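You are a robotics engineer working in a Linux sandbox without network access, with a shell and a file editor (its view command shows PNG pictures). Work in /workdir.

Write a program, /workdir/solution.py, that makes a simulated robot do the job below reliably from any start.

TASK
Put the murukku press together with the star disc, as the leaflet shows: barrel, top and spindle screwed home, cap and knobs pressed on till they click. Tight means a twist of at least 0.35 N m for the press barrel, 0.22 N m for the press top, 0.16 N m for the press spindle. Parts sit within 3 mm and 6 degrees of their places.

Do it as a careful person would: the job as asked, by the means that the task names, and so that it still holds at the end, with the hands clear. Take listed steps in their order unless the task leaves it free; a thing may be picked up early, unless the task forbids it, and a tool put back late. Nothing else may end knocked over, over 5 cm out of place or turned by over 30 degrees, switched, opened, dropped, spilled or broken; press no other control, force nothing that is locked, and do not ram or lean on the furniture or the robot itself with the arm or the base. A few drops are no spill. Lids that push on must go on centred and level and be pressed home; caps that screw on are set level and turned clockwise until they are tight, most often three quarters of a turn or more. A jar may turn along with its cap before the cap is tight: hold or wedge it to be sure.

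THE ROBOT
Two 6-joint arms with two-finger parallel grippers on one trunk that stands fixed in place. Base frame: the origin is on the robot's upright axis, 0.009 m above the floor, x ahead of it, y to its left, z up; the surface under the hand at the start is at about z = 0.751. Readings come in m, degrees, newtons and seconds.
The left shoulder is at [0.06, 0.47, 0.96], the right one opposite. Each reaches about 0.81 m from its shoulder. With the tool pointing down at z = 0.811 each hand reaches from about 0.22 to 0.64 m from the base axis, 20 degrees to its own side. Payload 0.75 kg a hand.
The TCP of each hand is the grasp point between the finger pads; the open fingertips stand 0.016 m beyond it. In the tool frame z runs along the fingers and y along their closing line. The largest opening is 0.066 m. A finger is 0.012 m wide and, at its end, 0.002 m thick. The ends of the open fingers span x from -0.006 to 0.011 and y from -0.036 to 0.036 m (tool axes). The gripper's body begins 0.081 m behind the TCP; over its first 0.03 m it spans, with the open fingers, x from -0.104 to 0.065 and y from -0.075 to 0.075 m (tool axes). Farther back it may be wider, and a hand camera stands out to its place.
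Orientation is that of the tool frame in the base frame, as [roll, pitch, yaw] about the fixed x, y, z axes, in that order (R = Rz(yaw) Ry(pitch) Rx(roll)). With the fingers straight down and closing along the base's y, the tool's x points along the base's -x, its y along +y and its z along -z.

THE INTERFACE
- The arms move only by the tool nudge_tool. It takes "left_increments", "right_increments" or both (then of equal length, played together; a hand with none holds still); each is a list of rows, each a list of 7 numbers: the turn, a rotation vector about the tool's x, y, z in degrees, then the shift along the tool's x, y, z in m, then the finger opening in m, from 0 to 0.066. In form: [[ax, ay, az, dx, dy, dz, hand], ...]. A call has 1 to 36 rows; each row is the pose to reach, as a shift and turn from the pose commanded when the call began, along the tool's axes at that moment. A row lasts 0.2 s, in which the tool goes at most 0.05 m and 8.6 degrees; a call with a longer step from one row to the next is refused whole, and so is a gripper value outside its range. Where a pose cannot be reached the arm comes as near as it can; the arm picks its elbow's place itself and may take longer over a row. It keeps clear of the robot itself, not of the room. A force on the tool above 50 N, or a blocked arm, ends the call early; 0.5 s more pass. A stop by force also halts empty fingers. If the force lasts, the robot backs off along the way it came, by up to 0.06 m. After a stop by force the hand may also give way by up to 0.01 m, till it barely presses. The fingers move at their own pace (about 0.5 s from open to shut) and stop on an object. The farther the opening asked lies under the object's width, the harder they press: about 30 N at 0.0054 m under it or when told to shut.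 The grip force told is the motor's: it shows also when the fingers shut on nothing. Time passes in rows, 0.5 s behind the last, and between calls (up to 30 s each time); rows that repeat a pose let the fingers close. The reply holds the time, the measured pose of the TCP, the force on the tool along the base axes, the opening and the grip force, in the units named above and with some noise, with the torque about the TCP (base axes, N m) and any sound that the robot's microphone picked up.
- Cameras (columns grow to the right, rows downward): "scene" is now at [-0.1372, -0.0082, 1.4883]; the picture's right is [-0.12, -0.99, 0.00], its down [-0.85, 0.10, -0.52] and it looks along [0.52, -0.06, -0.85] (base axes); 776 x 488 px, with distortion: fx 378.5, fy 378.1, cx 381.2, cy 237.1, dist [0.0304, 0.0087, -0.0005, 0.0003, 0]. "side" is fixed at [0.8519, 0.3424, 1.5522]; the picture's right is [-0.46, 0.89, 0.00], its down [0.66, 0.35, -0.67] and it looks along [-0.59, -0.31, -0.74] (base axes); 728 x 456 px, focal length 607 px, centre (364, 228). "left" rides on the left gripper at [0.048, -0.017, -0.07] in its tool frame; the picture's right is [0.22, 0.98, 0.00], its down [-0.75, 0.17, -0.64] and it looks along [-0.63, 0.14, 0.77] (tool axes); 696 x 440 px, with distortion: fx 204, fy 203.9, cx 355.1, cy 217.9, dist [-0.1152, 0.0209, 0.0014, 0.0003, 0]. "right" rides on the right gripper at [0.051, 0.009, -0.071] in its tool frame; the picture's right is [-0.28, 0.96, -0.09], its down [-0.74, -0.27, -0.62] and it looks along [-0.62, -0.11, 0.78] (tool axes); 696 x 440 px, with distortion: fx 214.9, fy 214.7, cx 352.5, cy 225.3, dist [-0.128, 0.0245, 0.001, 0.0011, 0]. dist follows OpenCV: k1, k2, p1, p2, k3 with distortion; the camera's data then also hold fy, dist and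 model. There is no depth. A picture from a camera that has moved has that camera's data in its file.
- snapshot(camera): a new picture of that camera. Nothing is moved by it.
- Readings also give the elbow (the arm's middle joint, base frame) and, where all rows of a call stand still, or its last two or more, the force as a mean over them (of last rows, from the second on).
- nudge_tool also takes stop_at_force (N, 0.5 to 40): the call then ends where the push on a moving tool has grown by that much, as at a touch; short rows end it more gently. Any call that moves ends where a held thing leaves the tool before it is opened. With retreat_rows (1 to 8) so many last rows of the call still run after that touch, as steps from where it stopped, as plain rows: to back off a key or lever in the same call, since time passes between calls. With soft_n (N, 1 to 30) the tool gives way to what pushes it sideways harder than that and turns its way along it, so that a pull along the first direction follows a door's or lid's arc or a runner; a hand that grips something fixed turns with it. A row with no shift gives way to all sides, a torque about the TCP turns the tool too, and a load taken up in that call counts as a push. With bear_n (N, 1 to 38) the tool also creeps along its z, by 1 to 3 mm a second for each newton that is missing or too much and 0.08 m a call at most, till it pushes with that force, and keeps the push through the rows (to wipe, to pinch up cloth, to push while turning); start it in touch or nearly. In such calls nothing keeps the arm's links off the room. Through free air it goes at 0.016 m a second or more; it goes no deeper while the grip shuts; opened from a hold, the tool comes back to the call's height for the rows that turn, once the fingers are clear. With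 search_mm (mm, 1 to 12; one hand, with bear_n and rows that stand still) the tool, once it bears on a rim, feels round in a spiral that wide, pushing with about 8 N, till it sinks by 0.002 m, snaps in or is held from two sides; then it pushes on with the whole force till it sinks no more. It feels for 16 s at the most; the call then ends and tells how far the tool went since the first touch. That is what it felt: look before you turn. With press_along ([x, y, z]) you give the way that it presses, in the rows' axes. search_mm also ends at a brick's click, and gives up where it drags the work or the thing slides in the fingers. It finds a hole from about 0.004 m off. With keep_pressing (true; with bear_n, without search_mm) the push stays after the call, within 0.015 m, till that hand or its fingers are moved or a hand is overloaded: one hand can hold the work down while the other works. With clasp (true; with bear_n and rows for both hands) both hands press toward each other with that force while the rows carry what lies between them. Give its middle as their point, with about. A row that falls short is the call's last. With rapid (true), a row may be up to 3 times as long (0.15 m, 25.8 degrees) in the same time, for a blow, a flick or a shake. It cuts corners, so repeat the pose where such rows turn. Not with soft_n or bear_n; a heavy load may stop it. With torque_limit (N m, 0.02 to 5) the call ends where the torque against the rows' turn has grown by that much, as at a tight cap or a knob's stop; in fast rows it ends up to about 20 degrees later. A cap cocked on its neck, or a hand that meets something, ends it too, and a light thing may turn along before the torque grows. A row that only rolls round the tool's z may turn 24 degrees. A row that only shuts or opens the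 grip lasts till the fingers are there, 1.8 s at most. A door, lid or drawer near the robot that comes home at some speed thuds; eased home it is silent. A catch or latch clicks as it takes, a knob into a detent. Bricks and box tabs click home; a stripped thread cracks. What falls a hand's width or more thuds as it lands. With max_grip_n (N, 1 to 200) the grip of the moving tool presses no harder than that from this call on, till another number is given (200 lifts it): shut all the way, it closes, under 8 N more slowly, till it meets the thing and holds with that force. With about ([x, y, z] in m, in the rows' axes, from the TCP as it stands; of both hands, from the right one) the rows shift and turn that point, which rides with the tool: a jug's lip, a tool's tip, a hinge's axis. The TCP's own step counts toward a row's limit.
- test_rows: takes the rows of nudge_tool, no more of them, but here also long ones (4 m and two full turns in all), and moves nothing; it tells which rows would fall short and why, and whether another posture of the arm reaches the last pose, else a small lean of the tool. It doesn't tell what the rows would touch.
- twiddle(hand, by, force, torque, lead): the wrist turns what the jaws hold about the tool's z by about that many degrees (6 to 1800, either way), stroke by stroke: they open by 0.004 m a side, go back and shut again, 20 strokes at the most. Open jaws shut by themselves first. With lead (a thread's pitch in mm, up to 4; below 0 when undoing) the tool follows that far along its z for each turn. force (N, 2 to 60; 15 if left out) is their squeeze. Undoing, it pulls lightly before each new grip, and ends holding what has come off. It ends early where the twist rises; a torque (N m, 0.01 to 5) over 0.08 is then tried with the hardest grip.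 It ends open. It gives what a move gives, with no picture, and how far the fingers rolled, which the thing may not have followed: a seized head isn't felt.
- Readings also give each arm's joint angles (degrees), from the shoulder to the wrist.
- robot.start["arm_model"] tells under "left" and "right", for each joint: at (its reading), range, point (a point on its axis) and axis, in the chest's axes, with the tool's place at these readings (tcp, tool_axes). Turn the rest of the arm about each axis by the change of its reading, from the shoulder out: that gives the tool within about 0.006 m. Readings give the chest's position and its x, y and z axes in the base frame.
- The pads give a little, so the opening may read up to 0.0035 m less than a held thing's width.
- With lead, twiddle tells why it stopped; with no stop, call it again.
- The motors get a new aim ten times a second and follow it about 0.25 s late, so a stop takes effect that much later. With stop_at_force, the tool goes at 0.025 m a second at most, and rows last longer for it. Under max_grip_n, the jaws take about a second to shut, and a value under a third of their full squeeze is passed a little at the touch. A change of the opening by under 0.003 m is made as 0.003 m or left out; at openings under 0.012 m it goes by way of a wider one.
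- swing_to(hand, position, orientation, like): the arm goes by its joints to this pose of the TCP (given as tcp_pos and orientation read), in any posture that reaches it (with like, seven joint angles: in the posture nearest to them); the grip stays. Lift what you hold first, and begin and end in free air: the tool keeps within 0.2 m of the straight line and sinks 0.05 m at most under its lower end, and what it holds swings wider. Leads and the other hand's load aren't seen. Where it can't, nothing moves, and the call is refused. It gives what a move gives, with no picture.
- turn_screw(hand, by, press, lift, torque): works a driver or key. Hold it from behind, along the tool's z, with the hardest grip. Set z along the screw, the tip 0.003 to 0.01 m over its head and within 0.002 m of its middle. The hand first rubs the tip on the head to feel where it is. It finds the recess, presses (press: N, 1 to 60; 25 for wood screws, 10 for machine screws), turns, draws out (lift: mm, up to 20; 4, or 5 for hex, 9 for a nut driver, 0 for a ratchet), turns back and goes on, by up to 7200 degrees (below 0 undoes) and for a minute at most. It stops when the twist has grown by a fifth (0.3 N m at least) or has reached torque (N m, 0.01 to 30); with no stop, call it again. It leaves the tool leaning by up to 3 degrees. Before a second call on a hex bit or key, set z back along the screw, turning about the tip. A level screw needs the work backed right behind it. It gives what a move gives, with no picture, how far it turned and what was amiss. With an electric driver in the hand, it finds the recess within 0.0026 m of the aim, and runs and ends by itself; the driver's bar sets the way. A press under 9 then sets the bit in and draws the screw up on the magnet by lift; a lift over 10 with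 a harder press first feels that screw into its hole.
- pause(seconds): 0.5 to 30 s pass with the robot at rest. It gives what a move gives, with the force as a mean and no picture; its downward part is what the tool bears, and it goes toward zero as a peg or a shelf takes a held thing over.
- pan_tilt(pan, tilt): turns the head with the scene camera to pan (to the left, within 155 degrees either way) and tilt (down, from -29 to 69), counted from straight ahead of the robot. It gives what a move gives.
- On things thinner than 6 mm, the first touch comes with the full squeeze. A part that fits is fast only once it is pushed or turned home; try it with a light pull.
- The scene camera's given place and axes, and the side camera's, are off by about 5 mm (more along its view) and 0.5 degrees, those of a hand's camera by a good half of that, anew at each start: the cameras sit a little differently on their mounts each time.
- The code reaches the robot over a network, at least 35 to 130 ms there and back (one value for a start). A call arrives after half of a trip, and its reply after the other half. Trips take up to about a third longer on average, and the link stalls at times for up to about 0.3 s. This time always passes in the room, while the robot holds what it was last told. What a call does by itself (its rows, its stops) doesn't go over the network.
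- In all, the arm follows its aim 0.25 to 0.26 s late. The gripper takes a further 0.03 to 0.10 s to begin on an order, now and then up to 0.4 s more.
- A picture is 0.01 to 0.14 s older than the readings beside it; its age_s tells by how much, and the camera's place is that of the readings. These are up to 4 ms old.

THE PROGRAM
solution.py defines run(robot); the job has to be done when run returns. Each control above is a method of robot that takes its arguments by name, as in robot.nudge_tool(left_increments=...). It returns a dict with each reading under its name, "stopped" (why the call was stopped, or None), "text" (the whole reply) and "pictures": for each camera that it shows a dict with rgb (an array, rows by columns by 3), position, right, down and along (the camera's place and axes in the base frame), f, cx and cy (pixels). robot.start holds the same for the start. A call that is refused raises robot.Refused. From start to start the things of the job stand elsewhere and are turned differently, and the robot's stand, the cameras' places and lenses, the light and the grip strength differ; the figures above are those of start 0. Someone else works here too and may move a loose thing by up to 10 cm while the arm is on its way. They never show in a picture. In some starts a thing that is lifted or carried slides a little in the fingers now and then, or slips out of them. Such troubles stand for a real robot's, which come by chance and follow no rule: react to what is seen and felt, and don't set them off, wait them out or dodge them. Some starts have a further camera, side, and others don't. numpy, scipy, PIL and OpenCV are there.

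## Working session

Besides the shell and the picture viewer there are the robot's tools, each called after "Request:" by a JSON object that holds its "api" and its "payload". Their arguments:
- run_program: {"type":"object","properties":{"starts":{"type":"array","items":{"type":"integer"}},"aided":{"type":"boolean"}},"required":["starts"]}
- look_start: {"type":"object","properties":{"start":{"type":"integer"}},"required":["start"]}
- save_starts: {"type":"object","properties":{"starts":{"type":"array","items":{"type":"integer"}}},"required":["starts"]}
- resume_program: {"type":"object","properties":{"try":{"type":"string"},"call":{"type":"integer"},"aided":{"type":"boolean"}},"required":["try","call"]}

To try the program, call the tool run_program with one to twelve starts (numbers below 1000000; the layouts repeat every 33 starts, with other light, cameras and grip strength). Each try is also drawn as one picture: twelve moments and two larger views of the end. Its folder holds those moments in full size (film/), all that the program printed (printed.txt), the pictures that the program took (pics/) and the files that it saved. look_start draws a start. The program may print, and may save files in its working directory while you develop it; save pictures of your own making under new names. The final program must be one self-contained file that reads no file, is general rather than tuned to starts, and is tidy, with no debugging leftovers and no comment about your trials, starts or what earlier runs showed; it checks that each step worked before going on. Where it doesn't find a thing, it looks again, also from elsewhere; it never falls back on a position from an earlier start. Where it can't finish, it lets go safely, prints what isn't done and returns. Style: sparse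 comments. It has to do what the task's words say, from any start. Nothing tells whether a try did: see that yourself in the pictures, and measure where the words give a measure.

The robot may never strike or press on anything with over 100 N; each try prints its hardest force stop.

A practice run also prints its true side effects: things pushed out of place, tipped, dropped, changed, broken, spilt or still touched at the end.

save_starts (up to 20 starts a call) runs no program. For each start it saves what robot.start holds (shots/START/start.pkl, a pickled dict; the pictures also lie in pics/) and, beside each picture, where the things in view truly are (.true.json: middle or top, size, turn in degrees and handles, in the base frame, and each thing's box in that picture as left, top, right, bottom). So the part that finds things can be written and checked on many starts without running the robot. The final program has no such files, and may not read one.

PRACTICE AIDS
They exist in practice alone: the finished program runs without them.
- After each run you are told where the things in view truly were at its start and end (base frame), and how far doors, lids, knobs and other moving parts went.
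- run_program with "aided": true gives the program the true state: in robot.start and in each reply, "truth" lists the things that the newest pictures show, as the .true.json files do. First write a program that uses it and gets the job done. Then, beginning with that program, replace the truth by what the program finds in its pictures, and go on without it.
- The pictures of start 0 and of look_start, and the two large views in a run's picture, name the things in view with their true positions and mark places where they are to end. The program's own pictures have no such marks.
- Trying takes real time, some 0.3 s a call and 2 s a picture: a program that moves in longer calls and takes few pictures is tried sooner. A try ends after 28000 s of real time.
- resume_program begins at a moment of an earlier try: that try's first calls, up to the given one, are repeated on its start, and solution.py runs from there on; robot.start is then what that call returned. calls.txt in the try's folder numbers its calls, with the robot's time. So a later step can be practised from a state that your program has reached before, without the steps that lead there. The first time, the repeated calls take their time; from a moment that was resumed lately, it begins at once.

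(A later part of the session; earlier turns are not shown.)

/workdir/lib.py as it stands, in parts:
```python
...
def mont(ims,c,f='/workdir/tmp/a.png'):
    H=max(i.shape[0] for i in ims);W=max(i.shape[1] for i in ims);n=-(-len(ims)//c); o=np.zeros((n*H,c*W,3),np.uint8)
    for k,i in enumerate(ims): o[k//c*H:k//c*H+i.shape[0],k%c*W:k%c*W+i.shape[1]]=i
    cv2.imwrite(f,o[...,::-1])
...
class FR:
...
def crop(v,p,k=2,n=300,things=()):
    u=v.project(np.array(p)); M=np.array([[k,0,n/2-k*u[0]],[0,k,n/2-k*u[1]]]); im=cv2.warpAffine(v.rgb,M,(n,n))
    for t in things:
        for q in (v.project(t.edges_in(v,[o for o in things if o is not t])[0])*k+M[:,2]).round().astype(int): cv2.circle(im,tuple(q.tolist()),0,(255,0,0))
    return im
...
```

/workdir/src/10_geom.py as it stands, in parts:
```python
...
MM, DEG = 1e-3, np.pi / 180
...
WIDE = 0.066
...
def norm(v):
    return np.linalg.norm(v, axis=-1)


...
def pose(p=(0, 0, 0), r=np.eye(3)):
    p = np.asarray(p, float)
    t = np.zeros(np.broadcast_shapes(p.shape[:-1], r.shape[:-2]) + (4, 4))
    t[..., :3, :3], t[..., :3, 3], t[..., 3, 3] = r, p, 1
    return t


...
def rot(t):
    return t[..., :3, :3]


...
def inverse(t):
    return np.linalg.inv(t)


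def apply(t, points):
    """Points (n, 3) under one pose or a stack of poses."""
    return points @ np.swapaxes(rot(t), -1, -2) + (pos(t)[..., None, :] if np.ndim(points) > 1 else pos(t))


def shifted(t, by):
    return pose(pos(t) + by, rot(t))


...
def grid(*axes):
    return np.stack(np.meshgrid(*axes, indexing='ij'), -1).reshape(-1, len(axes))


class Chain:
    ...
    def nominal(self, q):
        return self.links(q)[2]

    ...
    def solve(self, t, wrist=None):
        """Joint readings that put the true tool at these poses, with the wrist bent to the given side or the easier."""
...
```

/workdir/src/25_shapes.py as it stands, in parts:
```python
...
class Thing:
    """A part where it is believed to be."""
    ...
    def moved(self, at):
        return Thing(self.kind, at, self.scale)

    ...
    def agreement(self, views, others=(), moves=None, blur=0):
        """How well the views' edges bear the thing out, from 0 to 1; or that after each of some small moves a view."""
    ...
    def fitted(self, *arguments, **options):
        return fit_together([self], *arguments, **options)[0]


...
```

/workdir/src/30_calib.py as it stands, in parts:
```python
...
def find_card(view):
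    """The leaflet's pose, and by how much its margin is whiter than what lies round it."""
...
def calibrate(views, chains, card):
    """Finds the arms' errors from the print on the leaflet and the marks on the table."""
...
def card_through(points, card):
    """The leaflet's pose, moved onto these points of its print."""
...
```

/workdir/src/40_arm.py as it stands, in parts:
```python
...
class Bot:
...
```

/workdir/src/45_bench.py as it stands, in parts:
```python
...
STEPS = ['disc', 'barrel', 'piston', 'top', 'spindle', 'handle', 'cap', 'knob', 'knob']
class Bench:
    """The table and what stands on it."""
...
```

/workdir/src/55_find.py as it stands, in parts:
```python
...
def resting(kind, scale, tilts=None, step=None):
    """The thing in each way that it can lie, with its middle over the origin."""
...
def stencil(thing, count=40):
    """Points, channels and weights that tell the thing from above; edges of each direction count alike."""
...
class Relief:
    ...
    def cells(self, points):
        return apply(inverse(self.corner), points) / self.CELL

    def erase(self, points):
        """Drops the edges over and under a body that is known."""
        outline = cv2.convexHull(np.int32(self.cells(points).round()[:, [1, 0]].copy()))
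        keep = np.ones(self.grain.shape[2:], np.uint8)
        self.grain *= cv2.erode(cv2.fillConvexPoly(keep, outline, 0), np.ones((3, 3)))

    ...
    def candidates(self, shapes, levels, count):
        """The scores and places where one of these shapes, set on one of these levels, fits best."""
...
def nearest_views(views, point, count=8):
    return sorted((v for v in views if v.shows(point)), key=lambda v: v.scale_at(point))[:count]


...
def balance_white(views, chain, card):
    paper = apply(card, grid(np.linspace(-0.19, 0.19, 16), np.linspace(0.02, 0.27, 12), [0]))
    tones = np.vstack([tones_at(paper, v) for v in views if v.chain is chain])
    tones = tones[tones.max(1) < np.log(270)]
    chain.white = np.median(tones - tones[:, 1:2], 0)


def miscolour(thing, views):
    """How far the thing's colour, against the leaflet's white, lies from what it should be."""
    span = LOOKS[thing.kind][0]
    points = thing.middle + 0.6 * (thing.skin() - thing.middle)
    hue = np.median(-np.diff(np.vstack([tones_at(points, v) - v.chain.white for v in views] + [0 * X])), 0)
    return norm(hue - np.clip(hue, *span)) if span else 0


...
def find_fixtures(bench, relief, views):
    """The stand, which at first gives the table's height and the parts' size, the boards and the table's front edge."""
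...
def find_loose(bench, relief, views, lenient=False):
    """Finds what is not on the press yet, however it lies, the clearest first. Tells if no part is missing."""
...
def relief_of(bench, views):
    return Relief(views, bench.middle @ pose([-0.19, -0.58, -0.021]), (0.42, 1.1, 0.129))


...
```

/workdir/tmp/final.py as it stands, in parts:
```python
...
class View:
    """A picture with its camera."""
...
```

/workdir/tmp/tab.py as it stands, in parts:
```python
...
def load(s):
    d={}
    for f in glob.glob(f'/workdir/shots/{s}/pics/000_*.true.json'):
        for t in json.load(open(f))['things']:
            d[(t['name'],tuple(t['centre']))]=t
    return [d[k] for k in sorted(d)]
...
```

Request:
{"api": "run_program", "payload": {"starts": [231,236,241,246,251,256,261]}}

```text
start 231: the program ran to its end; ended at 1699 s after 974 calls; force stops 0; side effects: none; picture: runs/050_start231/film.png
truly, at the start (base frame, m): press stand middle [0.413, -0.03, 0.79], turned -84.0 degrees; star disc middle [0.329, 0.19, 0.77], turned -84.0 degrees; press piston middle [0.389, 0.383, 0.788], turned 20.0 degrees; cross handle middle [0.466, -0.204, 0.772], turned 30.0 degrees; press barrel middle [0.428, 0.273, 0.797], turned -17.0 degrees; press top middle [0.448, 0.1, 0.776], turned -23.0 degrees; press spindle middle [0.305, -0.071, 0.761], turned 165.0 degrees; spindle cap middle [0.331, -0.365, 0.757], turned 45.0 degrees; wooden knob middle [0.489, -0.323, 0.771], turned -129.0 degrees; wooden knob middle [0.428, -0.299, 0.771], turned 114.0 degrees; spindle board middle [0.417, -0.233, 0.77], turned -94.0 degrees; ribbon disc middle [0.332, 0.107, 0.77], turned -92.0 degrees; pinhole disc middle [0.336, 0.27, 0.77], turned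 -92.0 degrees; disc board middle [0.387, 0.187, 0.76], turned -92.0 degrees; murukku leaflet middle [0.6, 0.104, 0.884], turned -90.0 degrees
truly, at the end (base frame, m): press stand middle [0.411, -0.03, 0.79], turned -94.0 degrees; star disc middle [0.412, -0.03, 0.817], turned 138.0 degrees; press piston middle [0.411, -0.03, 0.855], turned -105.0 degrees; cross handle middle [0.411, -0.03, 0.966], turned 18.0 degrees; press barrel middle [0.411, -0.03, 0.856], turned 83.0 degrees; press top middle [0.411, -0.03, 0.898], turned 106.0 degrees; press spindle middle [0.411, -0.03, 0.932], turned 79.0 degrees; spindle cap middle [0.411, -0.03, 0.972], turned 166.0 degrees; wooden knob middle [0.361, -0.047, 0.977], turned -154.0 degrees; wooden knob middle [0.462, -0.013, 0.977], turned -101.0 degrees; press lever middle [0.455, 0.697, 0.819], turned to -0.0 degrees (shut 0.0, open 140.0); press plate middle [0.429, 0.674, 0.785], turned to -0.0 degrees (shut 0.0, open 112.0); puri press middle [0.428, 0.674, 0.785], turned -51.0 degrees; pinhole disc middle [0.336, 0.27, 0.77], turned -92.0 degrees; bottle cap middle [0.564, -0.515, 0.769], turned -14.0 degrees; spindle board middle [0.418, -0.233, 0.771], turned -94.0 degrees
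truly, parts that move: press lever turns from 0 (shut) to 140 (open) degrees: -0 at the start, -0 to -0 on the way, -0 at the end; press plate turns from 0 (shut) to 112 (open) degrees: -0 at the start, -0 to -0 on the way, -0 at the end
The press is put together.

start 236: the program ran to its end; ended at 1627 s after 935 calls; force stops 0; side effects: none; picture: runs/050_start236/film.png
truly, at the start (base frame, m): press stand middle [0.455, -0.081, 0.803], turned -90.0 degrees; star disc middle [0.38, 0.109, 0.786], turned 83.0 degrees; press piston middle [0.475, 0.105, 0.809], turned 77.0 degrees; cross handle middle [0.626, -0.399, 0.778], turned 94.0 degrees; press barrel middle [0.494, 0.276, 0.792], turned 23.0 degrees; press top middle [0.464, 0.042, 0.79], turned 127.0 degrees; press spindle middle [0.355, -0.117, 0.776], turned -152.0 degrees; spindle cap middle [0.354, -0.046, 0.773], turned -21.0 degrees; wooden knob middle [0.39, -0.276, 0.78], turned -131.0 degrees; wooden knob middle [0.507, -0.192, 0.778], turned 112.0 degrees; pinhole disc middle [0.364, 0.182, 0.786], turned -82.0 degrees; ribbon disc middle [0.386, 0.036, 0.786], turned -82.0 degrees; disc board middle [0.423, 0.116, 0.776], turned -82.0 degrees; spindle board middle [0.487, -0.323, 0.785], turned -86.0 degrees; murukku leaflet middle [0.632, 0.047, 0.9], turned -82.0 degrees
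truly, at the end (base frame, m): press stand middle [0.451, -0.081, 0.803], turned 160.0 degrees; star disc middle [0.452, -0.082, 0.829], turned -15.0 degrees; press piston middle [0.45, -0.081, 0.864], turned -41.0 degrees; cross handle middle [0.451, -0.081, 0.968], turned -41.0 degrees; press barrel middle [0.451, -0.081, 0.865], turned -44.0 degrees; press top middle [0.451, -0.081, 0.904], turned -3.0 degrees; press spindle middle [0.451, -0.081, 0.936], turned -156.0 degrees; spindle cap middle [0.451, -0.081, 0.973], turned -28.0 degrees; wooden knob middle [0.413, -0.049, 0.978], turned 174.0 degrees; wooden knob middle [0.489, -0.114, 0.978], turned -89.0 degrees; press lever middle [0.403, 0.603, 0.835], turned to -0.0 degrees (shut 0.0, open 140.0); press plate middle [0.387, 0.572, 0.8], turned to -0.0 degrees (shut 0.0, open 112.0); puri press middle [0.385, 0.572, 0.801], turned -30.0 degrees; spindle board middle [0.488, -0.322, 0.785], turned -87.0 degrees; pinhole disc middle [0.364, 0.182, 0.786], turned -82.0 degrees
truly, parts that move: press lever turns from 0 (shut) to 140 (open) degrees: -0 at the start, -0 to -0 on the way, -0 at the end; press plate turns from 0 (shut) to 112 (open) degrees: -0 at the start, -0 to -0 on the way, -0 at the end
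The press is put together.

start 241: the program ran to its end; ended at 1776 s after 1034 calls; force stops 0; side effects: none; picture: runs/050_start241/film.png
truly, at the start (base frame, m): press stand middle [0.508, 0.048, 0.803], turned -98.0 degrees; star disc middle [0.4, 0.248, 0.785], turned -73.0 degrees; press piston middle [0.482, 0.266, 0.81], turned -87.0 degrees; cross handle middle [0.631, -0.203, 0.785], turned 6.0 degrees; press barrel middle [0.398, 0.413, 0.792], turned 6.0 degrees; press top middle [0.489, 0.2, 0.79], turned -130.0 degrees; press spindle middle [0.453, -0.266, 0.775], turned -114.0 degrees; spindle cap middle [0.512, -0.363, 0.771], turned 59.0 degrees; wooden knob middle [0.423, -0.114, 0.777], turned 16.0 degrees; wooden knob middle [0.545, -0.259, 0.785], turned -46.0 degrees; ribbon disc middle [0.422, 0.176, 0.785], turned -78.0 degrees; spindle board middle [0.558, -0.152, 0.784], turned -88.0 degrees; pinhole disc middle [0.389, 0.323, 0.785], turned -78.0 degrees; disc board middle [0.453, 0.259, 0.775], turned -78.0 degrees; murukku leaflet middle [0.666, 0.206, 0.898], turned -78.0 degrees
truly, at the end (base frame, m): press stand middle [0.492, 0.051, 0.803], turned -151.0 degrees; star disc middle [0.492, 0.05, 0.829], turned 127.0 degrees; press piston middle [0.491, 0.051, 0.866], turned -38.0 degrees; cross handle middle [0.492, 0.051, 0.974], turned 53.0 degrees; press barrel middle [0.492, 0.051, 0.867], turned -114.0 degrees; press top middle [0.492, 0.051, 0.908], turned -8.0 degrees; press spindle middle [0.492, 0.051, 0.941], turned -64.0 degrees; spindle cap middle [0.492, 0.051, 0.98], turned 160.0 degrees; wooden knob middle [0.461, 0.009, 0.985], turned -144.0 degrees; wooden knob middle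 [0.523, 0.092, 0.985], turned -133.0 degrees; press lever middle [0.427, 0.717, 0.833], turned to -0.0 degrees (shut 0.0, open 140.0); pinhole disc middle [0.39, 0.322, 0.785], turned -78.0 degrees; press plate middle [0.393, 0.71, 0.799], turned to -0.0 degrees (shut 0.0, open 112.0); puri press middle [0.392, 0.711, 0.799], turned -80.0 degrees; disc board middle [0.453, 0.259, 0.775], turned -78.0 degrees
truly, parts that move: press lever turns from 0 (shut) to 140 (open) degrees: -0 at the start, -0 to -0 on the way, -0 at the end; press plate turns from 0 (shut) to 112 (open) degrees: -0 at the start, -0 to -0 on the way, -0 at the end
The press is put together.

start 246: the program ran to its end; ended at 1667 s after 934 calls; force stops 1, the hardest at 56 N; side effects: none; picture: runs/050_start246/film.png
truly, at the start (base frame, m): press stand middle [0.409, -0.154, 0.801], turned -87.0 degrees; star disc middle [0.374, 0.053, 0.783], turned 108.0 degrees; press piston middle [0.405, 0.226, 0.799], turned 112.0 degrees; cross handle middle [0.302, -0.479, 0.776], turned -79.0 degrees; press barrel middle [0.479, 0.114, 0.808], turned -179.0 degrees; press top middle [0.457, -0.02, 0.788], turned -171.0 degrees; press spindle middle [0.443, -0.279, 0.78], turned 47.0 degrees; spindle cap middle [0.398, -0.345, 0.778], turned -20.0 degrees; wooden knob middle [0.304, -0.276, 0.775], turned -88.0 degrees; wooden knob middle [0.326, -0.561, 0.775], turned -130.0 degrees; ribbon disc middle [0.371, -0.029, 0.783], turned -90.0 degrees; pinhole disc middle [0.372, 0.135, 0.783], turned -90.0 degrees; disc board middle [0.42, 0.053, 0.773], turned -90.0 degrees; spindle board middle [0.426, -0.378, 0.783], turned -98.0 degrees; murukku leaflet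 middle [0.617, -0.051, 0.897], turned -91.0 degrees
truly, at the end (base frame, m): press stand middle [0.408, -0.156, 0.801], turned -101.0 degrees; star disc middle [0.407, -0.155, 0.827], turned 98.0 degrees; press piston middle [0.409, -0.156, 0.862], turned 5.0 degrees; cross handle middle [0.408, -0.156, 0.967], turned -138.0 degrees; press barrel middle [0.408, -0.156, 0.863], turned -43.0 degrees; press top middle [0.408, -0.156, 0.903], turned 55.0 degrees; press spindle middle [0.408, -0.156, 0.935], turned 40.0 degrees; spindle cap middle [0.408, -0.156, 0.973], turned -70.0 degrees; wooden knob middle [0.445, -0.122, 0.978], turned 160.0 degrees; wooden knob middle [0.371, -0.19, 0.978], turned 83.0 degrees; press lever middle [0.489, 0.507, 0.832], turned to -0.0 degrees (shut 0.0, open 140.0); press plate middle [0.455, 0.516, 0.798], turned to -0.0 degrees (shut 0.0, open 112.0); puri press middle [0.455, 0.517, 0.799], turned -106.0 degrees; spindle board middle [0.426, -0.378, 0.783], turned -98.0 degrees; bottle cap middle [0.563, -0.651, 0.783], turned -38.0 degrees
truly, parts that move: press lever turns from 0 (shut) to 140 (open) degrees: -0 at the start, -0 to -0 on the way, -0 at the end; press plate turns from 0 (shut) to 112 (open) degrees: -0 at the start, -0 to -0 on the way, -0 at the end
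The press is put together.

start 251: the program ran to its end; ended at 2402 s after 1431 calls; force stops 0; side effects: none; picture: runs/050_start251/film.png
truly, at the start (base frame, m): press stand middle [0.378, -0.14, 0.798], turned -86.0 degrees; star disc middle [0.339, 0.096, 0.776], turned -94.0 degrees; press piston middle [0.418, 0.105, 0.803], turned 26.0 degrees; cross handle middle [0.441, -0.422, 0.779], turned -69.0 degrees; press barrel middle [0.449, 0.213, 0.79], turned 54.0 degrees; press top middle [0.405, 0.024, 0.783], turned -3.0 degrees; press spindle middle [0.319, -0.515, 0.769], turned 86.0 degrees; spindle cap middle [0.27, -0.126, 0.765], turned 134.0 degrees; wooden knob middle [0.464, -0.283, 0.779], turned 144.0 degrees; wooden knob middle [0.261, -0.445, 0.779], turned -99.0 degrees; ribbon disc middle [0.333, 0.021, 0.776], turned -93.0 degrees; disc board middle [0.385, 0.09, 0.766], turned -93.0 degrees; pinhole disc middle [0.341, 0.164, 0.776], turned -93.0 degrees; murukku leaflet middle [0.575, -0.026, 0.891], turned -95.0 degrees; spindle board middle [0.385, -0.373, 0.778], turned -109.0 degrees
truly, at the end (base frame, m): press stand middle [0.375, -0.14, 0.798], turned -122.0 degrees; star disc middle [0.376, -0.139, 0.826], turned -89.0 degrees; press piston middle [0.375, -0.14, 0.865], turned -73.0 degrees; cross handle middle [0.376, -0.14, 0.979], turned -112.0 degrees; press barrel middle [0.375, -0.14, 0.866], turned -150.0 degrees; press top middle [0.375, -0.14, 0.909], turned 104.0 degrees; press spindle middle [0.375, -0.14, 0.944], turned 127.0 degrees; spindle cap middle [0.375, -0.14, 0.985], turned -118.0 degrees; wooden knob middle [0.465, -0.283, 0.779], turned 145.0 degrees; wooden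 knob middle [0.396, -0.089, 0.991], turned -167.0 degrees; press lever middle [0.486, 0.576, 0.826], turned to -0.0 degrees (shut 0.0, open 140.0); press plate middle [0.458, 0.555, 0.792], turned to -0.0 degrees (shut 0.0, open 112.0); puri press middle [0.457, 0.555, 0.793], turned -54.0 degrees; spindle board middle [0.385, -0.373, 0.778], turned -108.0 degrees; bottle cap middle [0.478, -0.64, 0.777], turned 27.0 degrees
truly, parts that move: press lever turns from 0 (shut) to 140 (open) degrees: -0 at the start, -0 to -0 on the way, -0 at the end; press plate turns from 0 (shut) to 112 (open) degrees: -0 at the start, -0 to -0 on the way, -0 at the end
knob: it is not to be seen
knob: it is not to be seen
knob: it is not to be seen
knob: it is not to be seen
knob: it is not to be seen
knob: it is not to be seen
knob: it is not to be seen
Stopped: the knob could not be fitted. Not done: knob

start 256: the simulator could not run this start; take another

start 261: the program ran to its end; ended at 1843 s after 1109 calls; force stops 0; side effects: none; picture: runs/050_start261/film.png
truly, at the start (base frame, m): press stand middle [0.41, -0.164, 0.804], turned -95.0 degrees; star disc middle [0.36, 0.052, 0.783], turned 94.0 degrees; press piston middle [0.443, 0.123, 0.81], turned 30.0 degrees; cross handle middle [0.397, -0.543, 0.782], turned -55.0 degrees; press barrel middle [0.446, 0.232, 0.793], turned 98.0 degrees; press top middle [0.446, -0.006, 0.789], turned -37.0 degrees; press spindle middle [0.347, -0.408, 0.783], turned -108.0 degrees; spindle cap middle [0.521, -0.317, 0.771], turned -33.0 degrees; wooden knob middle [0.291, -0.145, 0.776], turned -137.0 degrees; wooden knob middle [0.342, -0.532, 0.776], turned -71.0 degrees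; pinhole disc middle [0.355, 0.134, 0.783], turned -90.0 degrees; disc board middle [0.403, 0.053, 0.773], turned -90.0 degrees; ribbon disc middle [0.354, -0.028, 0.782], turned -90.0 degrees; spindle board middle [0.398, -0.391, 0.784], turned -93.0 degrees; murukku leaflet middle [0.599, -0.046, 0.897], turned -90.0 degrees; big kneading bowl middle [0.75, -0.359, 0.819], turned -90.0 degrees
truly, at the end (base frame, m): press stand middle [0.408, -0.161, 0.804], turned -106.0 degrees; star disc middle [0.408, -0.16, 0.833], turned 35.0 degrees; press piston middle [0.407, -0.161, 0.872], turned -35.0 degrees; cross handle middle [0.408, -0.161, 0.988], turned 23.0 degrees; press barrel middle [0.408, -0.161, 0.873], turned -178.0 degrees; press top middle [0.408, -0.161, 0.917], turned 137.0 degrees; press spindle middle [0.408, -0.161, 0.953], turned -98.0 degrees; spindle cap middle [0.408, -0.161, 0.995], turned -9.0 degrees; wooden knob middle [0.356, -0.183, 1.0], turned 160.0 degrees; wooden knob middle [0.459, -0.139, 1.0], turned -99.0 degrees; press lever middle [0.454, 0.533, 0.832], turned to -0.0 degrees (shut 0.0, open 140.0); press plate middle [0.423, 0.515, 0.798], turned to -0.0 degrees (shut 0.0, open 112.0); puri press middle [0.422, 0.516, 0.798], turned -61.0 degrees; spindle board middle [0.398, -0.391, 0.784], turned -93.0 degrees; bottle cap middle [0.557, -0.644, 0.782], turned -19.0 degrees
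truly, parts that move: press lever turns from 0 (shut) to 140 (open) degrees: -0 at the start, -0 to -0 on the way, -0 at the end; press plate turns from 0 (shut) to 112 (open) degrees: -0 at the start, -0 to -0 on the way, -0 at the end
The press is put together.
```

```bash
cd /workdir && ls runs/050_start251/ runs/050_start251/pics | head -20; ls runs/050_start251/pics | wc -l; cat lib.py | head -80; cat tmp/fs.py; cat dev/rec.py
```

```text
runs/050_start251/:
calls.txt
film
film.png
pics
printed.txt
solution.py

runs/050_start251/pics:
000_left.json
000_left.png
000_right.json
000_right.png
000_scene.json
000_scene.png
000_side.json
000_side.png
006_scene.json
006_scene.png
011_left.json
568
import glob as _g, pickle, time, sys, os
for _f in sorted(_g.glob('/workdir/src/[0-9]*.py')): exec(compile(open(_f).read(), _f, 'exec'))
np.set_printoptions(precision=2,suppress=True,linewidth=200)
from tmp.tab import load as truth_of
def readlog(dir):
    L=[]; f=open(dir+'/log.pkl','rb')
    while True:
        try: L.append(pickle.load(f))
        except EOFError: break
    files={c:sorted(_g.glob(f'{dir}/pics/*_{c}.png'),key=lambda x:int(os.path.basename(x).split('_')[0])) for c in('left','right','scene','side')}
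    for l in L:
        for c,p in l[3]['pictures'].items(): p['file']=files[c].pop(0) if files[c] else None
    return L
def logviews(L,ch):
    V=[]
    for n,name,kw,r in L:
        if 'left_joint angles' in r: last=r
        for c,p in r['pictures'].items():
            if name=='start': continue
            k=ch.get(c); v=View(dict(p,rgb=cv2.imread(p['file'])[...,::-1]),k,k and k.joints(last),k and last[c+'_opening']); v.n=n; v.truth=r.get('truth'); v.file=p['file']; V.append(v)
    return V
def mont(ims,c,f='/workdir/tmp/a.png'):
    H=max(i.shape[0] for i in ims);W=max(i.shape[1] for i in ims);n=-(-len(ims)//c); o=np.zeros((n*H,c*W,3),np.uint8)
    for k,i in enumerate(ims): o[k//c*H:k//c*H+i.shape[0],k%c*W:k%c*W+i.shape[1]]=i
    cv2.imwrite(f,o[...,::-1])
def surveyed(dir):
    """calibrated survey views, cached"""
    L=readlog(dir); st=L[0][3]; ch={n:Chain(st,n) for n in('left','right')}
    V=logviews(L,ch); V=V[:29]; f=dir+'/cal.pkl'
    if not os.path.exists(f):
        card=find_card(V[0])[0]; r=calibrate(V,list(ch.values()),card); pickle.dump((card,r,[v.pose for v in V],{n:c.errors for n,c in ch.items()}),open(f,'wb'))
    card,r,P,E=pickle.load(open(f,'rb'))
    for v,p in zip(V,P): v.pose=p
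    for n in ch: ch[n].errors=E[n]
    for v in V[1:]: v.mask_fingers()
    return V,ch,card_through(r[0],card),r
NAMES={'press stand':'stand','star disc':'disc','pinhole disc':'disc','ribbon disc':'disc','press piston':'piston','cross handle':'handle','press barrel':'barrel','press top':'top','press spindle':'spindle','spindle cap':'cap','wooden knob':'knob','disc board':'tray','spindle board':'board'}
def trues(st):
    o={}
    for t in truth_of(st):
        if t['name'] in NAMES: o.setdefault(NAMES[t['name']],[]).append(t)
    return o
NOTES=[]
def note(*a): NOTES.append(a)
def draw(im,proj,things,eye,col=(255,0,0),sp=.001):
    for t in things:
        for u in proj(t.edges(eye(t),sp)[0]).round().astype(int):
            if 0<=u[1]<im.shape[0] and 0<=u[0]<im.shape[1]: im[u[1],u[0]]=col
class FR:
    Refused=KeyError; n=0
    def __init__(s,st): s.start=st
def marked(d,n=None,upto=None):
    """the bench at the last mark up to call n, arms as at call n"""
    L=readlog('runs/'+d); st=dict(L[0][3]); n=n or L[-1][0]
    for c,p in st['pictures'].items(): p['rgb']=cv2.imread(p['file'])[...,::-1]
    m=max(k for k in (int(f.split('_')[-1][:-4]) for f in _g.glob('runs/%s/mark_*.pkl'%d)) if k<=n); S=pickle.load(open('runs/%s/mark_%d.pkl'%(d,m),'rb'))
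    b=Bench(Bot(FR(st))); b.level,b.scale,b.card,b.front=S[2:6]; b.unseen=0; b.L=L
    b.press,b.loose=[[Thing(*t) for t in l] for l in S[6:8]]; b.boards=[Slab(*x) for x in S[8]]
    b.bot.reply=dict([l[3] for l in L if l[0]<=n and 'left_joint angles' in l[3]][-1])
    for a,e in zip(b.bot.arms,S[9]):
        vars(a.eye).update(e.pop('eye')); vars(a).update(e); a.q=a.joints(b.bot.reply)
        def sw(g,a=a): a.q=g
        a.swing=sw; a.grip=lambda o,a=a:b.bot.reply.__setitem__(a.name+'_opening',o)
    return b
def views_at(b,lo,hi):
    V=[]; ch={a.name:a for a in b.bot.arms}
    for n,name,kw,r in b.L:
        if 'left_joint angles' in r: last=r
        if name=='snapshot' and lo<=n<=hi and kw['camera'] in ch:
            c=kw['camera']; p=r['pictures'][c]; a=ch[c]; v=View(dict(p,rgb=cv2.imread(p['file'])[...,::-1]),a,a.joints(last),last[c+'_opening']); v.mask_fingers((a.other.tool(a.other.joints(last)),last[a.other.name+'_opening'])); v.n=n; v.truth=r.get('truth'); V.append(v)
    return V
def crop(v,p,k=2,n=300,things=()):
    u=v.project(np.array(p)); M=np.array([[k,0,n/2-k*u[0]],[0,k,n/2-k*u[1]]]); im=cv2.warpAffine(v.rgb,M,(n,n))
    for t in things:
        for q in (v.project(t.edges_in(v,[o for o in things if o is not t])[0])*k+M[:,2]).round().astype(int): cv2.circle(im,tuple(q.tolist()),0,(255,0,0))
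    return im
def true_at(b,name,n):
    for l in b.L[::-1]:
        T=[t for t in l[3].get('truth') or [] if name in t['name']]
        if l[0]<=n and T: return T
"""fs.py run mark lo hi kinds: rerun a search offline"""
from lib import *
import lib, inspect
src=open('src/55_find.py').read()
src=src[src.index("def rated"):src.index("def find_loose")].replace("        found.append(","        kind in SHOW and merit>.3 and print(\"  \",kind,thing.middle/MM,round(thing.tilt/DEG),\"sc %.2f ag %.2f col %.2f afl %.1f => %.2f\"%(score,thing.agreement(near,bench.solids),miscolour(thing,near),afloat/MM,merit))\n        found.append(")
lib.SHOW=sys.argv[5:]; exec(src,vars(lib))
d=sys.argv[1]; b=marked(d,int(sys.argv[2])); V=views_at(b,int(sys.argv[3]),int(sys.argv[4]))
print(lib.find_loose(b,relief_of(b,V),V))
for t in b.loose: print(t.kind,t.middle/MM,round(t.tilt/DEG))
print([x.middle/MM for x in b.boards])
T={}
for v in V:
    for t in v.truth or []: T[t['name'],round(t['centre'][1],2)]=t
print([(k[0],t['centre'],t['tilt']) for k,t in T.items() if any(s in k[0] for s in lib.SHOW)])

import pickle as _pk, os as _os, traceback as _tb, time as _time
np.set_printoptions(precision=2, suppress=True, linewidth=220)
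class Rec:
    def __init__(s, robot):
        s._r = robot; s.Refused = robot.Refused; s.start = dict(robot.start); s.n = 0; s.f = open('log.pkl', 'wb'); s.truth = {}
        s._log('start', {}, s.start)
    def _log(s, name, kw, rep):
        r = dict(rep); r['pictures'] = {c: {k: v for k, v in p.items() if k != 'rgb'} for c, p in (rep.get('pictures') or {}).items()}
        if rep.get('truth'): s.truth = rep['truth']
        _pk.dump((s.n, name, kw, r), s.f); s.f.flush()
    def __getattr__(s, name):
        def f(**kw):
            assert s.n < 2600; s.n += 1; rep = getattr(s._r, name)(**kw); s._log(name, kw, rep); return rep
        return f
_out = open('out.txt', 'w')
def _fmt(x): return "%.3g" % x if isinstance(x, (float, np.floating)) else "(" + " ".join(map(_fmt, x)) + ")" if isinstance(x, (tuple, list)) else str(x)
def say(*a): print(*map(_fmt, a), file=_out, flush=True)
```

View /workdir/runs/050_start251/film.png

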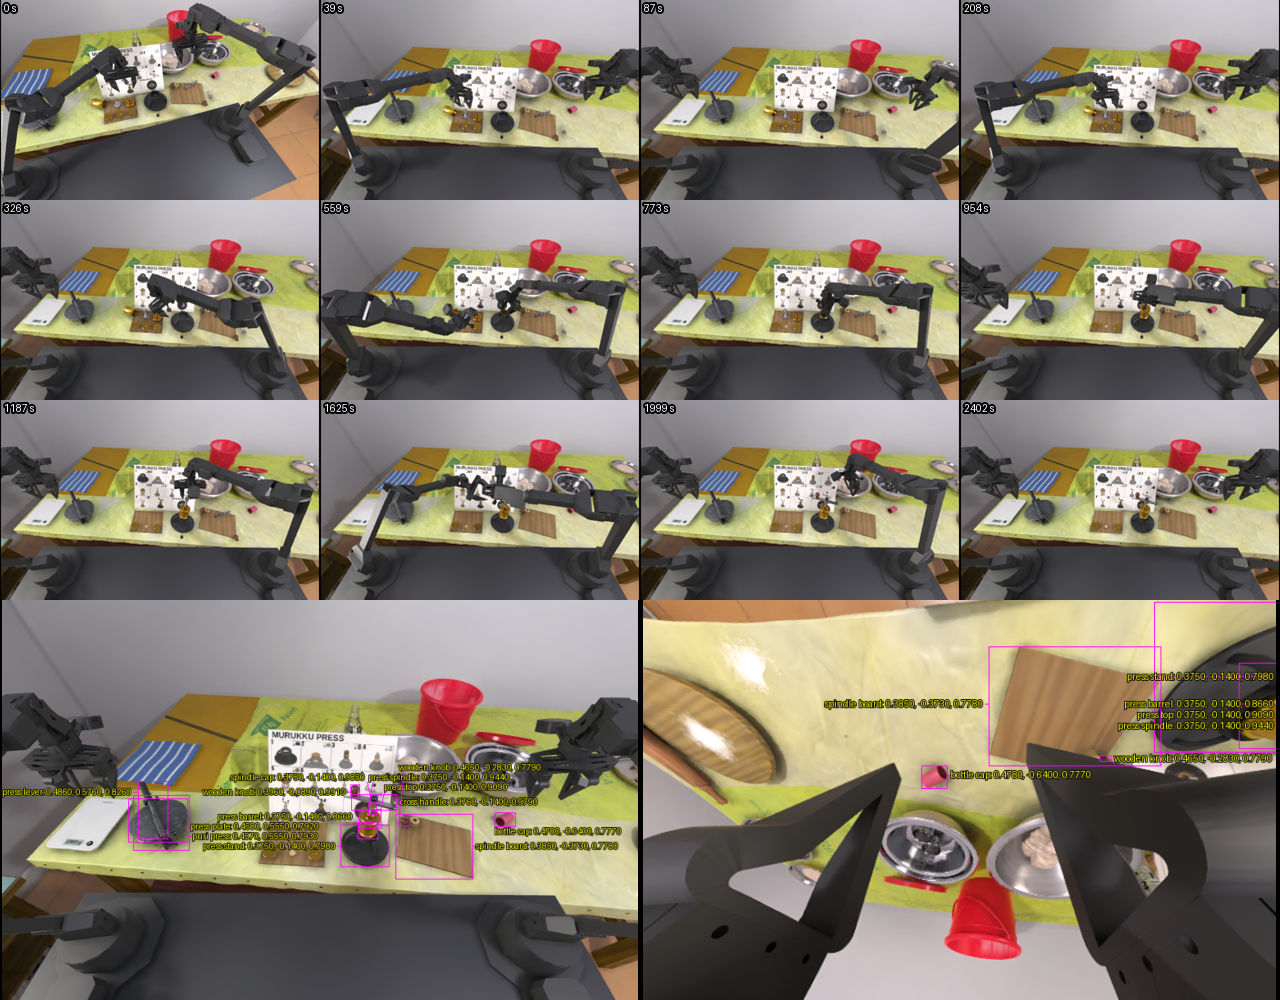

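Request:
{"api": "save_starts", "payload": {"starts": [251]}}

```text
shots/251: start.pkl, pics/000_scene.true.json, pics/000_right.true.json, pics/000_left.true.json, pics/000_side.true.json
```

```bash
cd /workdir && cat runs/050_start251/pics/011_left.json; echo; head -20 runs/050_start251/calls.txt | cut -c1-200; ls runs/050_start251/pics/*.png | sed 's/.*\///; s/.png//; s/_left/L/; s/_right/R/' | sort -n | tr '\n' ' '; ls -d runs/04[5-9]* | tr '\n' ' '
```

```text
{"position": [0.3102, 0.3666, 1.0359], "right": [0.5152, 0.8426, -0.1566], "down": [0.6918, -0.3011, 0.6563], "along": [0.5059, -0.4464, -0.7381], "f": 228.5, "cx": 332.0, "cy": 222.9, "fy": 228.8, "dist": [-0.0678, 0.03, 0.0011, 0.0013, 0], "model": "radial", "age_s": 0.092}
1 2.1 s swing_to
2 3.7 s swing_to
3 4.9 s pan_tilt
4 6.0 s pause
5 6.1 s snapshot
6 9.9 s nudge_tool
7 10.7 s swing_to
8 11.7 s pause
9 11.8 s snapshot
10 15.0 s nudge_tool
11 15.8 s swing_to
12 16.9 s pause
13 16.9 s snapshot
14 20.2 s nudge_tool
15 21.0 s swing_to
16 22.0 s pause
17 22.1 s snapshot
18 23.9 s nudge_tool
19 24.8 s swing_to
20 25.8 s pause
000L 000R 000_scene 000_side 006_scene 011L 016L 021L 025L 030L 035L 040L 044L 049L 054L 059L 064L 069L 074L 082R 087R 092R 096R 101R 106R 111R 115R 120R 125R 129R 134R 138R 143R 150L 154L 159L 163L 167L 172L 176L 181L 185L 190L 194L 199L 205R 210R 214R 218R 223R 227R 231R 236R 241R 247R 251R 256R 265L 269L 273L 278L 282L 286L 290L 294L 299L 303L 307L 311L 318R 322R 326R 330R 335R 339R 343R 347R 352R 357R 361R 367R 376R 378R 392L 393R 395L 396R 404L 405R 416L 426L 428L 442L 443R 445L 446R 459L 460R 462L 463R 471L 472R 477L 478R 489R 498R 509R 516R 535L 536R 546R 548R 563L 564R 566L 567R 589L 590R 595L 596R 606R 608R 623L 624R 626L 627R 638L 639R 644L 645R 657R 665R 674R 689R 709L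 710R 720R 722R 735L 736R 738L 739R 746L 747R 753L 754R 765R 775R 782R 790R 799R 808R 830L 831R 842R 844R 859L 860R 862L 863R 875L 876R 881L 882R 905L 906R 916R 918R 932L 933R 935L 936R 946L 947R 958L 959R 969R 971R 984L 985R 988L 989R 1005L 1006R 1011L 1012R 1032L 1033R 1043L 1047L 1051L 1055L 1059L 1063L 1067L 1071L 1075L 1079L 1083L 1087L 1093R 1097R 1101R 1105R 1109R 1114R 1119R 1124R 1128R 1132R 1136R 1142R 1149L 1153L 1157L 1162L 1166L 1170L 1174L 1178L 1182L 1186L 1190L 1194L 1200R 1204R 1208R 1212R 1216R 1220R 1224R 1229R 1233R 1238R 1242R 1248R 1261L 1265L 1269L 1273L 1277L 1281L 1285L 1289L 1293L 1297L 1302L 1306L 1312R 1316R 1320R 1324R 1328R 1332R 1336R 1340R 1345R 1349R 1353R 1357R 1363L 1367L 1372L 1376L 1380L 1384L 1388L 1392L 1396L 1400L 1404L 1408L 1415R 1419R 1423R 1427R 1431R 1435R 1439R 1443R 1447R 1451R 1455R 1462R runs/045_start109 runs/045_start111 runs/045_start112 runs/045_start115 runs/045_start117 runs/045_start66 runs/045_start68 runs/045_start69 runs/045_start71 runs/045_start72 runs/045_start81 runs/045_start90 runs/046_start136 runs/046_start137 runs/046_start139 runs/046_start140 runs/046_start141 runs/046_start143 runs/046_start146 runs/046_start149 runs/046_start151 runs/046_start156 runs/047_start141 runs/047_start166 runs/047_start167 runs/047_start168 runs/047_start171 runs/047_start174 runs/047_start175 runs/047_start177 runs/047_start178 runs/047_start180 runs/047_start181 runs/047_start183 runs/048_start180 runs/048_start181 runs/048_start185 runs/048_start186 runs/048_start187 runs/048_start188 runs/048_start190 runs/048_start191 runs/048_start192 runs/048_start193 runs/048_start194 runs/048_start195 runs/049_start181 runs/049_start196 runs/049_start197 runs/049_start198 runs/049_start199 runs/049_start200 runs/049_start201 runs/049_start203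 runs/049_start205 runs/049_start208 runs/049_start211 runs/049_start217 
```

```bash
cd /workdir && cat > tmp/tidyv.py <<'EOF'
"""rebuild the views of a try of the tidy file (no log), from its pictures"""
from lib import *
import json
def rebuild(d):
    n=d.split('start')[1]; st=pickle.load(open('shots/%s/start.pkl'%n,'rb'))
    b=Bench(Bot(FR(st))); V=[]; head=None
    mount={a.name:inverse(a.nominal(a.q))@View(st['pictures'][a.name]).read for a in b.bot.arms}
    for f in sorted(_glob('runs/%s/pics/*.png'%d),key=lambda x:int(os.path.basename(x).split('_')[0])):
        k,c=os.path.basename(f)[:-4].split('_'); k=int(k)
        if k==0: continue
        p=json.load(open(f[:-4]+'.json')); p['file']=f
        if c=='scene': head=View(dict(p,rgb=cv2.imread(f)[...,::-1])); continue
        V.append((k,c,p))
    def view(k,c,p):
        a=b.bot.arms[c=='right']; p=dict(p,rgb=cv2.imread(p['file'])[...,::-1]); e=a.errors; a.errors=0*e
        q=a.solve(View(p).read@inverse(mount[c]),1); a.errors=e
        v=View(p,a,q,WIDE); v.n=k; return v
    b.card=find_card(head)[0]; views=[view(*x) for x in V[:28]]
    marks,_,fits=calibrate([head]+views,b.bot.arms,b.card)
    b.card,b.unseen=card_through(marks,b.card),0
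    for a in b.bot.arms: balance_white(views,a,b.card)
    find_fixtures(b,relief_of(b,views),views)
    b.get=lambda lo,hi:[view(*x) for x in V if lo<=x[0]<=hi]
    return b,views
from glob import glob as _glob
EOF
cat > tmp/k251.py <<'EOF'
from tmp.tidyv import *
import lib
src=open('src/55_find.py').read()
src=src[src.index("def rated"):src.index("def find_loose")].replace("        found.append(","        kind in SHOW and merit>.2 and print(\"  \",kind,leaning,thing.middle/MM,round(thing.tilt/DEG),\"sc %.2f ag %.2f col %.2f afl %.1f => %.2f\"%(score,thing.agreement(near,bench.solids),miscolour(thing,near),afloat/MM,merit))\n        found.append(")
lib.SHOW=['knob']; exec(src,vars(lib))
b,views=rebuild('050_start251')
print(b.level,b.scale,[x.middle/MM for x in b.boards])
P=np.array([.4645,-.283,.779])
b.press+= [Thing(k,b.press[0].at,b.scale) for k in STEPS[:-1]]
ims=[]
for lo,hi in((1043,1142),(1261,1357)):
    V=b.get(lo,hi); print(lo,lib.find_loose(b,relief_of(b,V),V)); print([(t.kind,(t.middle/MM).round(),round(t.tilt/DEG)) for t in b.loose])
    ims+=[crop(v,P,3,300,[t for t in b.loose if norm(t.middle-P)<.06] if i%2 else []) for i,v in enumerate(nearest_views(V,P))]
mont(ims,4)
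EOF
./py tmp/k251.py
```

```text
0.756522326902832 1.03025902189444 [array([388.94,  87.77, 760.52]), array([ 384.33, -377.1 ,  760.52])]
   knob False [341.75  92.15 774.39] 0 sc 0.31 ag 0.28 col 0.14 afl 2.2 => 0.25
   knob False [341.21  90.54 767.87] 180 sc 0.24 ag 0.28 col 0.14 afl 8.8 => 0.21
   knob False [ 474.36 -303.28  764.44] 90 sc 0.23 ag 0.32 col 0.13 afl 8.1 => 0.26
   knob False [314.86   1.97 761.18] 90 sc 0.22 ag 0.29 col 0.07 afl 11.4 => 0.32
   knob False [ 474.36 -303.28  764.44] 90 sc 0.23 ag 0.32 col 0.13 afl 8.1 => 0.26
   knob False [314.86   1.97 761.18] 90 sc 0.22 ag 0.29 col 0.07 afl 11.4 => 0.32
   knob False [309.51   7.26 760.78] 87 sc 0.20 ag 0.22 col 0.07 afl 11.4 => 0.23
   knob True [ 474.36 -303.28  764.44] 90 sc 0.23 ag 0.32 col 0.13 afl 8.1 => 0.26
   knob True [314.86   1.97 761.18] 90 sc 0.22 ag 0.29 col 0.07 afl 11.4 => 0.32
   knob True [309.51   7.26 760.78] 87 sc 0.20 ag 0.22 col 0.07 afl 11.4 => 0.23
1043 False
[('spare disc', array([347., 162., 774.]), 0), ('spare disc', array([338.,  19., 774.]), 0), ('holder', array([ 456., -317.,  780.]), 0), ('bottle cap', array([ 477., -640.,  773.]), 86), ('peg', array([340.,  93., 768.]), 0)]
   knob False [342.13  91.61 774.76] 0 sc 0.28 ag 0.28 col 0.14 afl 1.9 => 0.24
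   knob False [347.4   94.87 767.67] 90 sc 0.26 ag 0.25 col 0.13 afl 4.9 => 0.20
   knob False [342.98  92.38 767.26] 91 sc 0.25 ag 0.27 col 0.14 afl 5.4 => 0.21
   knob False [314.35   1.53 762.02] 93 sc 0.22 ag 0.28 col 0.07 afl 10.8 => 0.30
   knob False [326.4  182.02 763.93] 89 sc 0.21 ag 0.21 col 0.07 afl 8.4 => 0.24
   knob False [ 341.9  -253.57  762.36] 89 sc 0.21 ag 0.26 col 0.10 afl 10.0 => 0.24
   knob False [314.35   1.53 762.02] 93 sc 0.22 ag 0.28 col 0.07 afl 10.8 => 0.30
   knob False [326.4  182.02 763.93] 89 sc 0.21 ag 0.21 col 0.07 afl 8.4 => 0.24
   knob False [ 341.9  -253.57  762.36] 89 sc 0.21 ag 0.26 col 0.10 afl 10.0 => 0.24
   knob True [314.64  -0.4  756.87] 95 sc 0.22 ag 0.37 col 0.07 afl 16.1 => 0.31
   knob True [326.4  182.02 763.93] 89 sc 0.21 ag 0.21 col 0.07 afl 8.4 => 0.24
   knob True [ 341.9  -253.57  762.36] 89 sc 0.21 ag 0.26 col 0.10 afl 10.0 => 0.24
1261 False
[('spare disc', array([347., 162., 774.]), 0), ('spare disc', array([338.,  19., 774.]), 0), ('holder', array([ 456., -316.,  779.]), 0), ('bottle cap', array([ 479., -644.,  773.]), 93), ('peg', array([344.,  93., 769.]), 0)]
```

View /workdir/tmp/a.png

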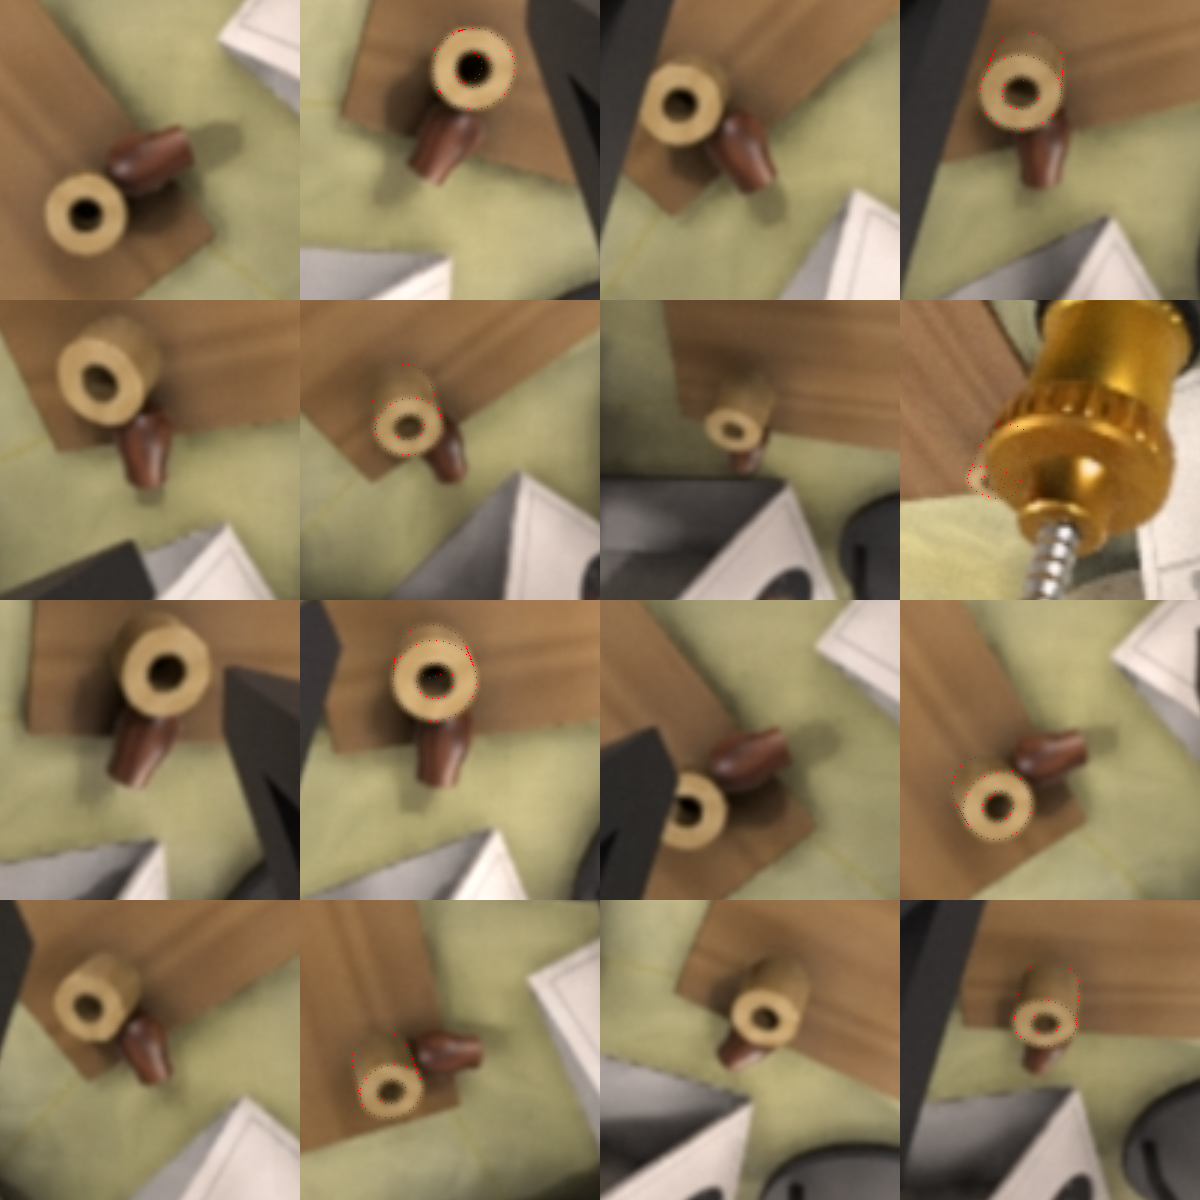

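```bash
cd /workdir && cat > tmp/k251b.py <<'EOF'
from tmp.tidyv import *
b,views=rebuild('050_start251')
P=np.array([.4645,-.283,.779]); ims=[]
for V in (views,b.get(1043,1142),b.get(1261,1357)):
    R=relief_of(b,V); near=nearest_views(V,P)
    best=max(((f.agreement(near),f) for f in (t.moved(shifted(t.at,np.r_[P[:2]+[.003,-.003],b.level+.008])).fitted(near,3*MM,5*DEG) for t in resting('knob',b.scale,[88]))),key=lambda x:x[0])
    t=best[1]; print('fit',best[0],t.middle/MM,t.tilt/DEG,'col',miscolour(t,near),[round(t.agreement([v]),2) for v in near])
    pts,ch,w=stencil(t.moved(inverse(pose(t.middle*[1,1,0]+b.level*Z,rot(R.corner)))@t.at))
    c=R.cells(apply(pose(t.middle*[1,1,0]+b.level*Z,rot(R.corner)),pts)).round().astype(int)
    print('relief score',(R.grain[c[:,2],ch,c[:,0],c[:,1]]*w).sum())
    i,j,k=R.cells(t.middle).round().astype(int)
    for er in (0,1):
        g=R.grain[k,:2,i-35:i+35,j-35:j+35]; im=np.uint8(np.clip(np.hypot(*g)*300,0,255)); ims.append(cv2.resize(np.dstack([im]*3),None,fx=4,fy=4))
        if not er:
            R.erase(apply(b.card, grid([-0.21, 0.21], [0, 0.5], [0]))); R.erase(apply(b.front, grid([-0.2, -0.02], [-0.7, 0.7], [0])))
            find_loose(b,R,V)
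    ims.append(crop(near[0],P,3,280,[t]))
    C=R.candidates(list(resting('knob',b.scale)),b.level+np.array([0,8,14])*MM,30)
    print([(round(s,2),(x.middle/MM).round().astype(int).tolist()) for s,x in C])
mont(ims,3)
EOF
./py tmp/k251b.py
```

```text
Still running in the background as job /tmp/bash_jobs.1000/87eaf136a175 (pid 20092).
```

View /workdir/tmp/a.png

```text
The path /workdir/tmp/a.png does not exist. Please provide a valid path.
```

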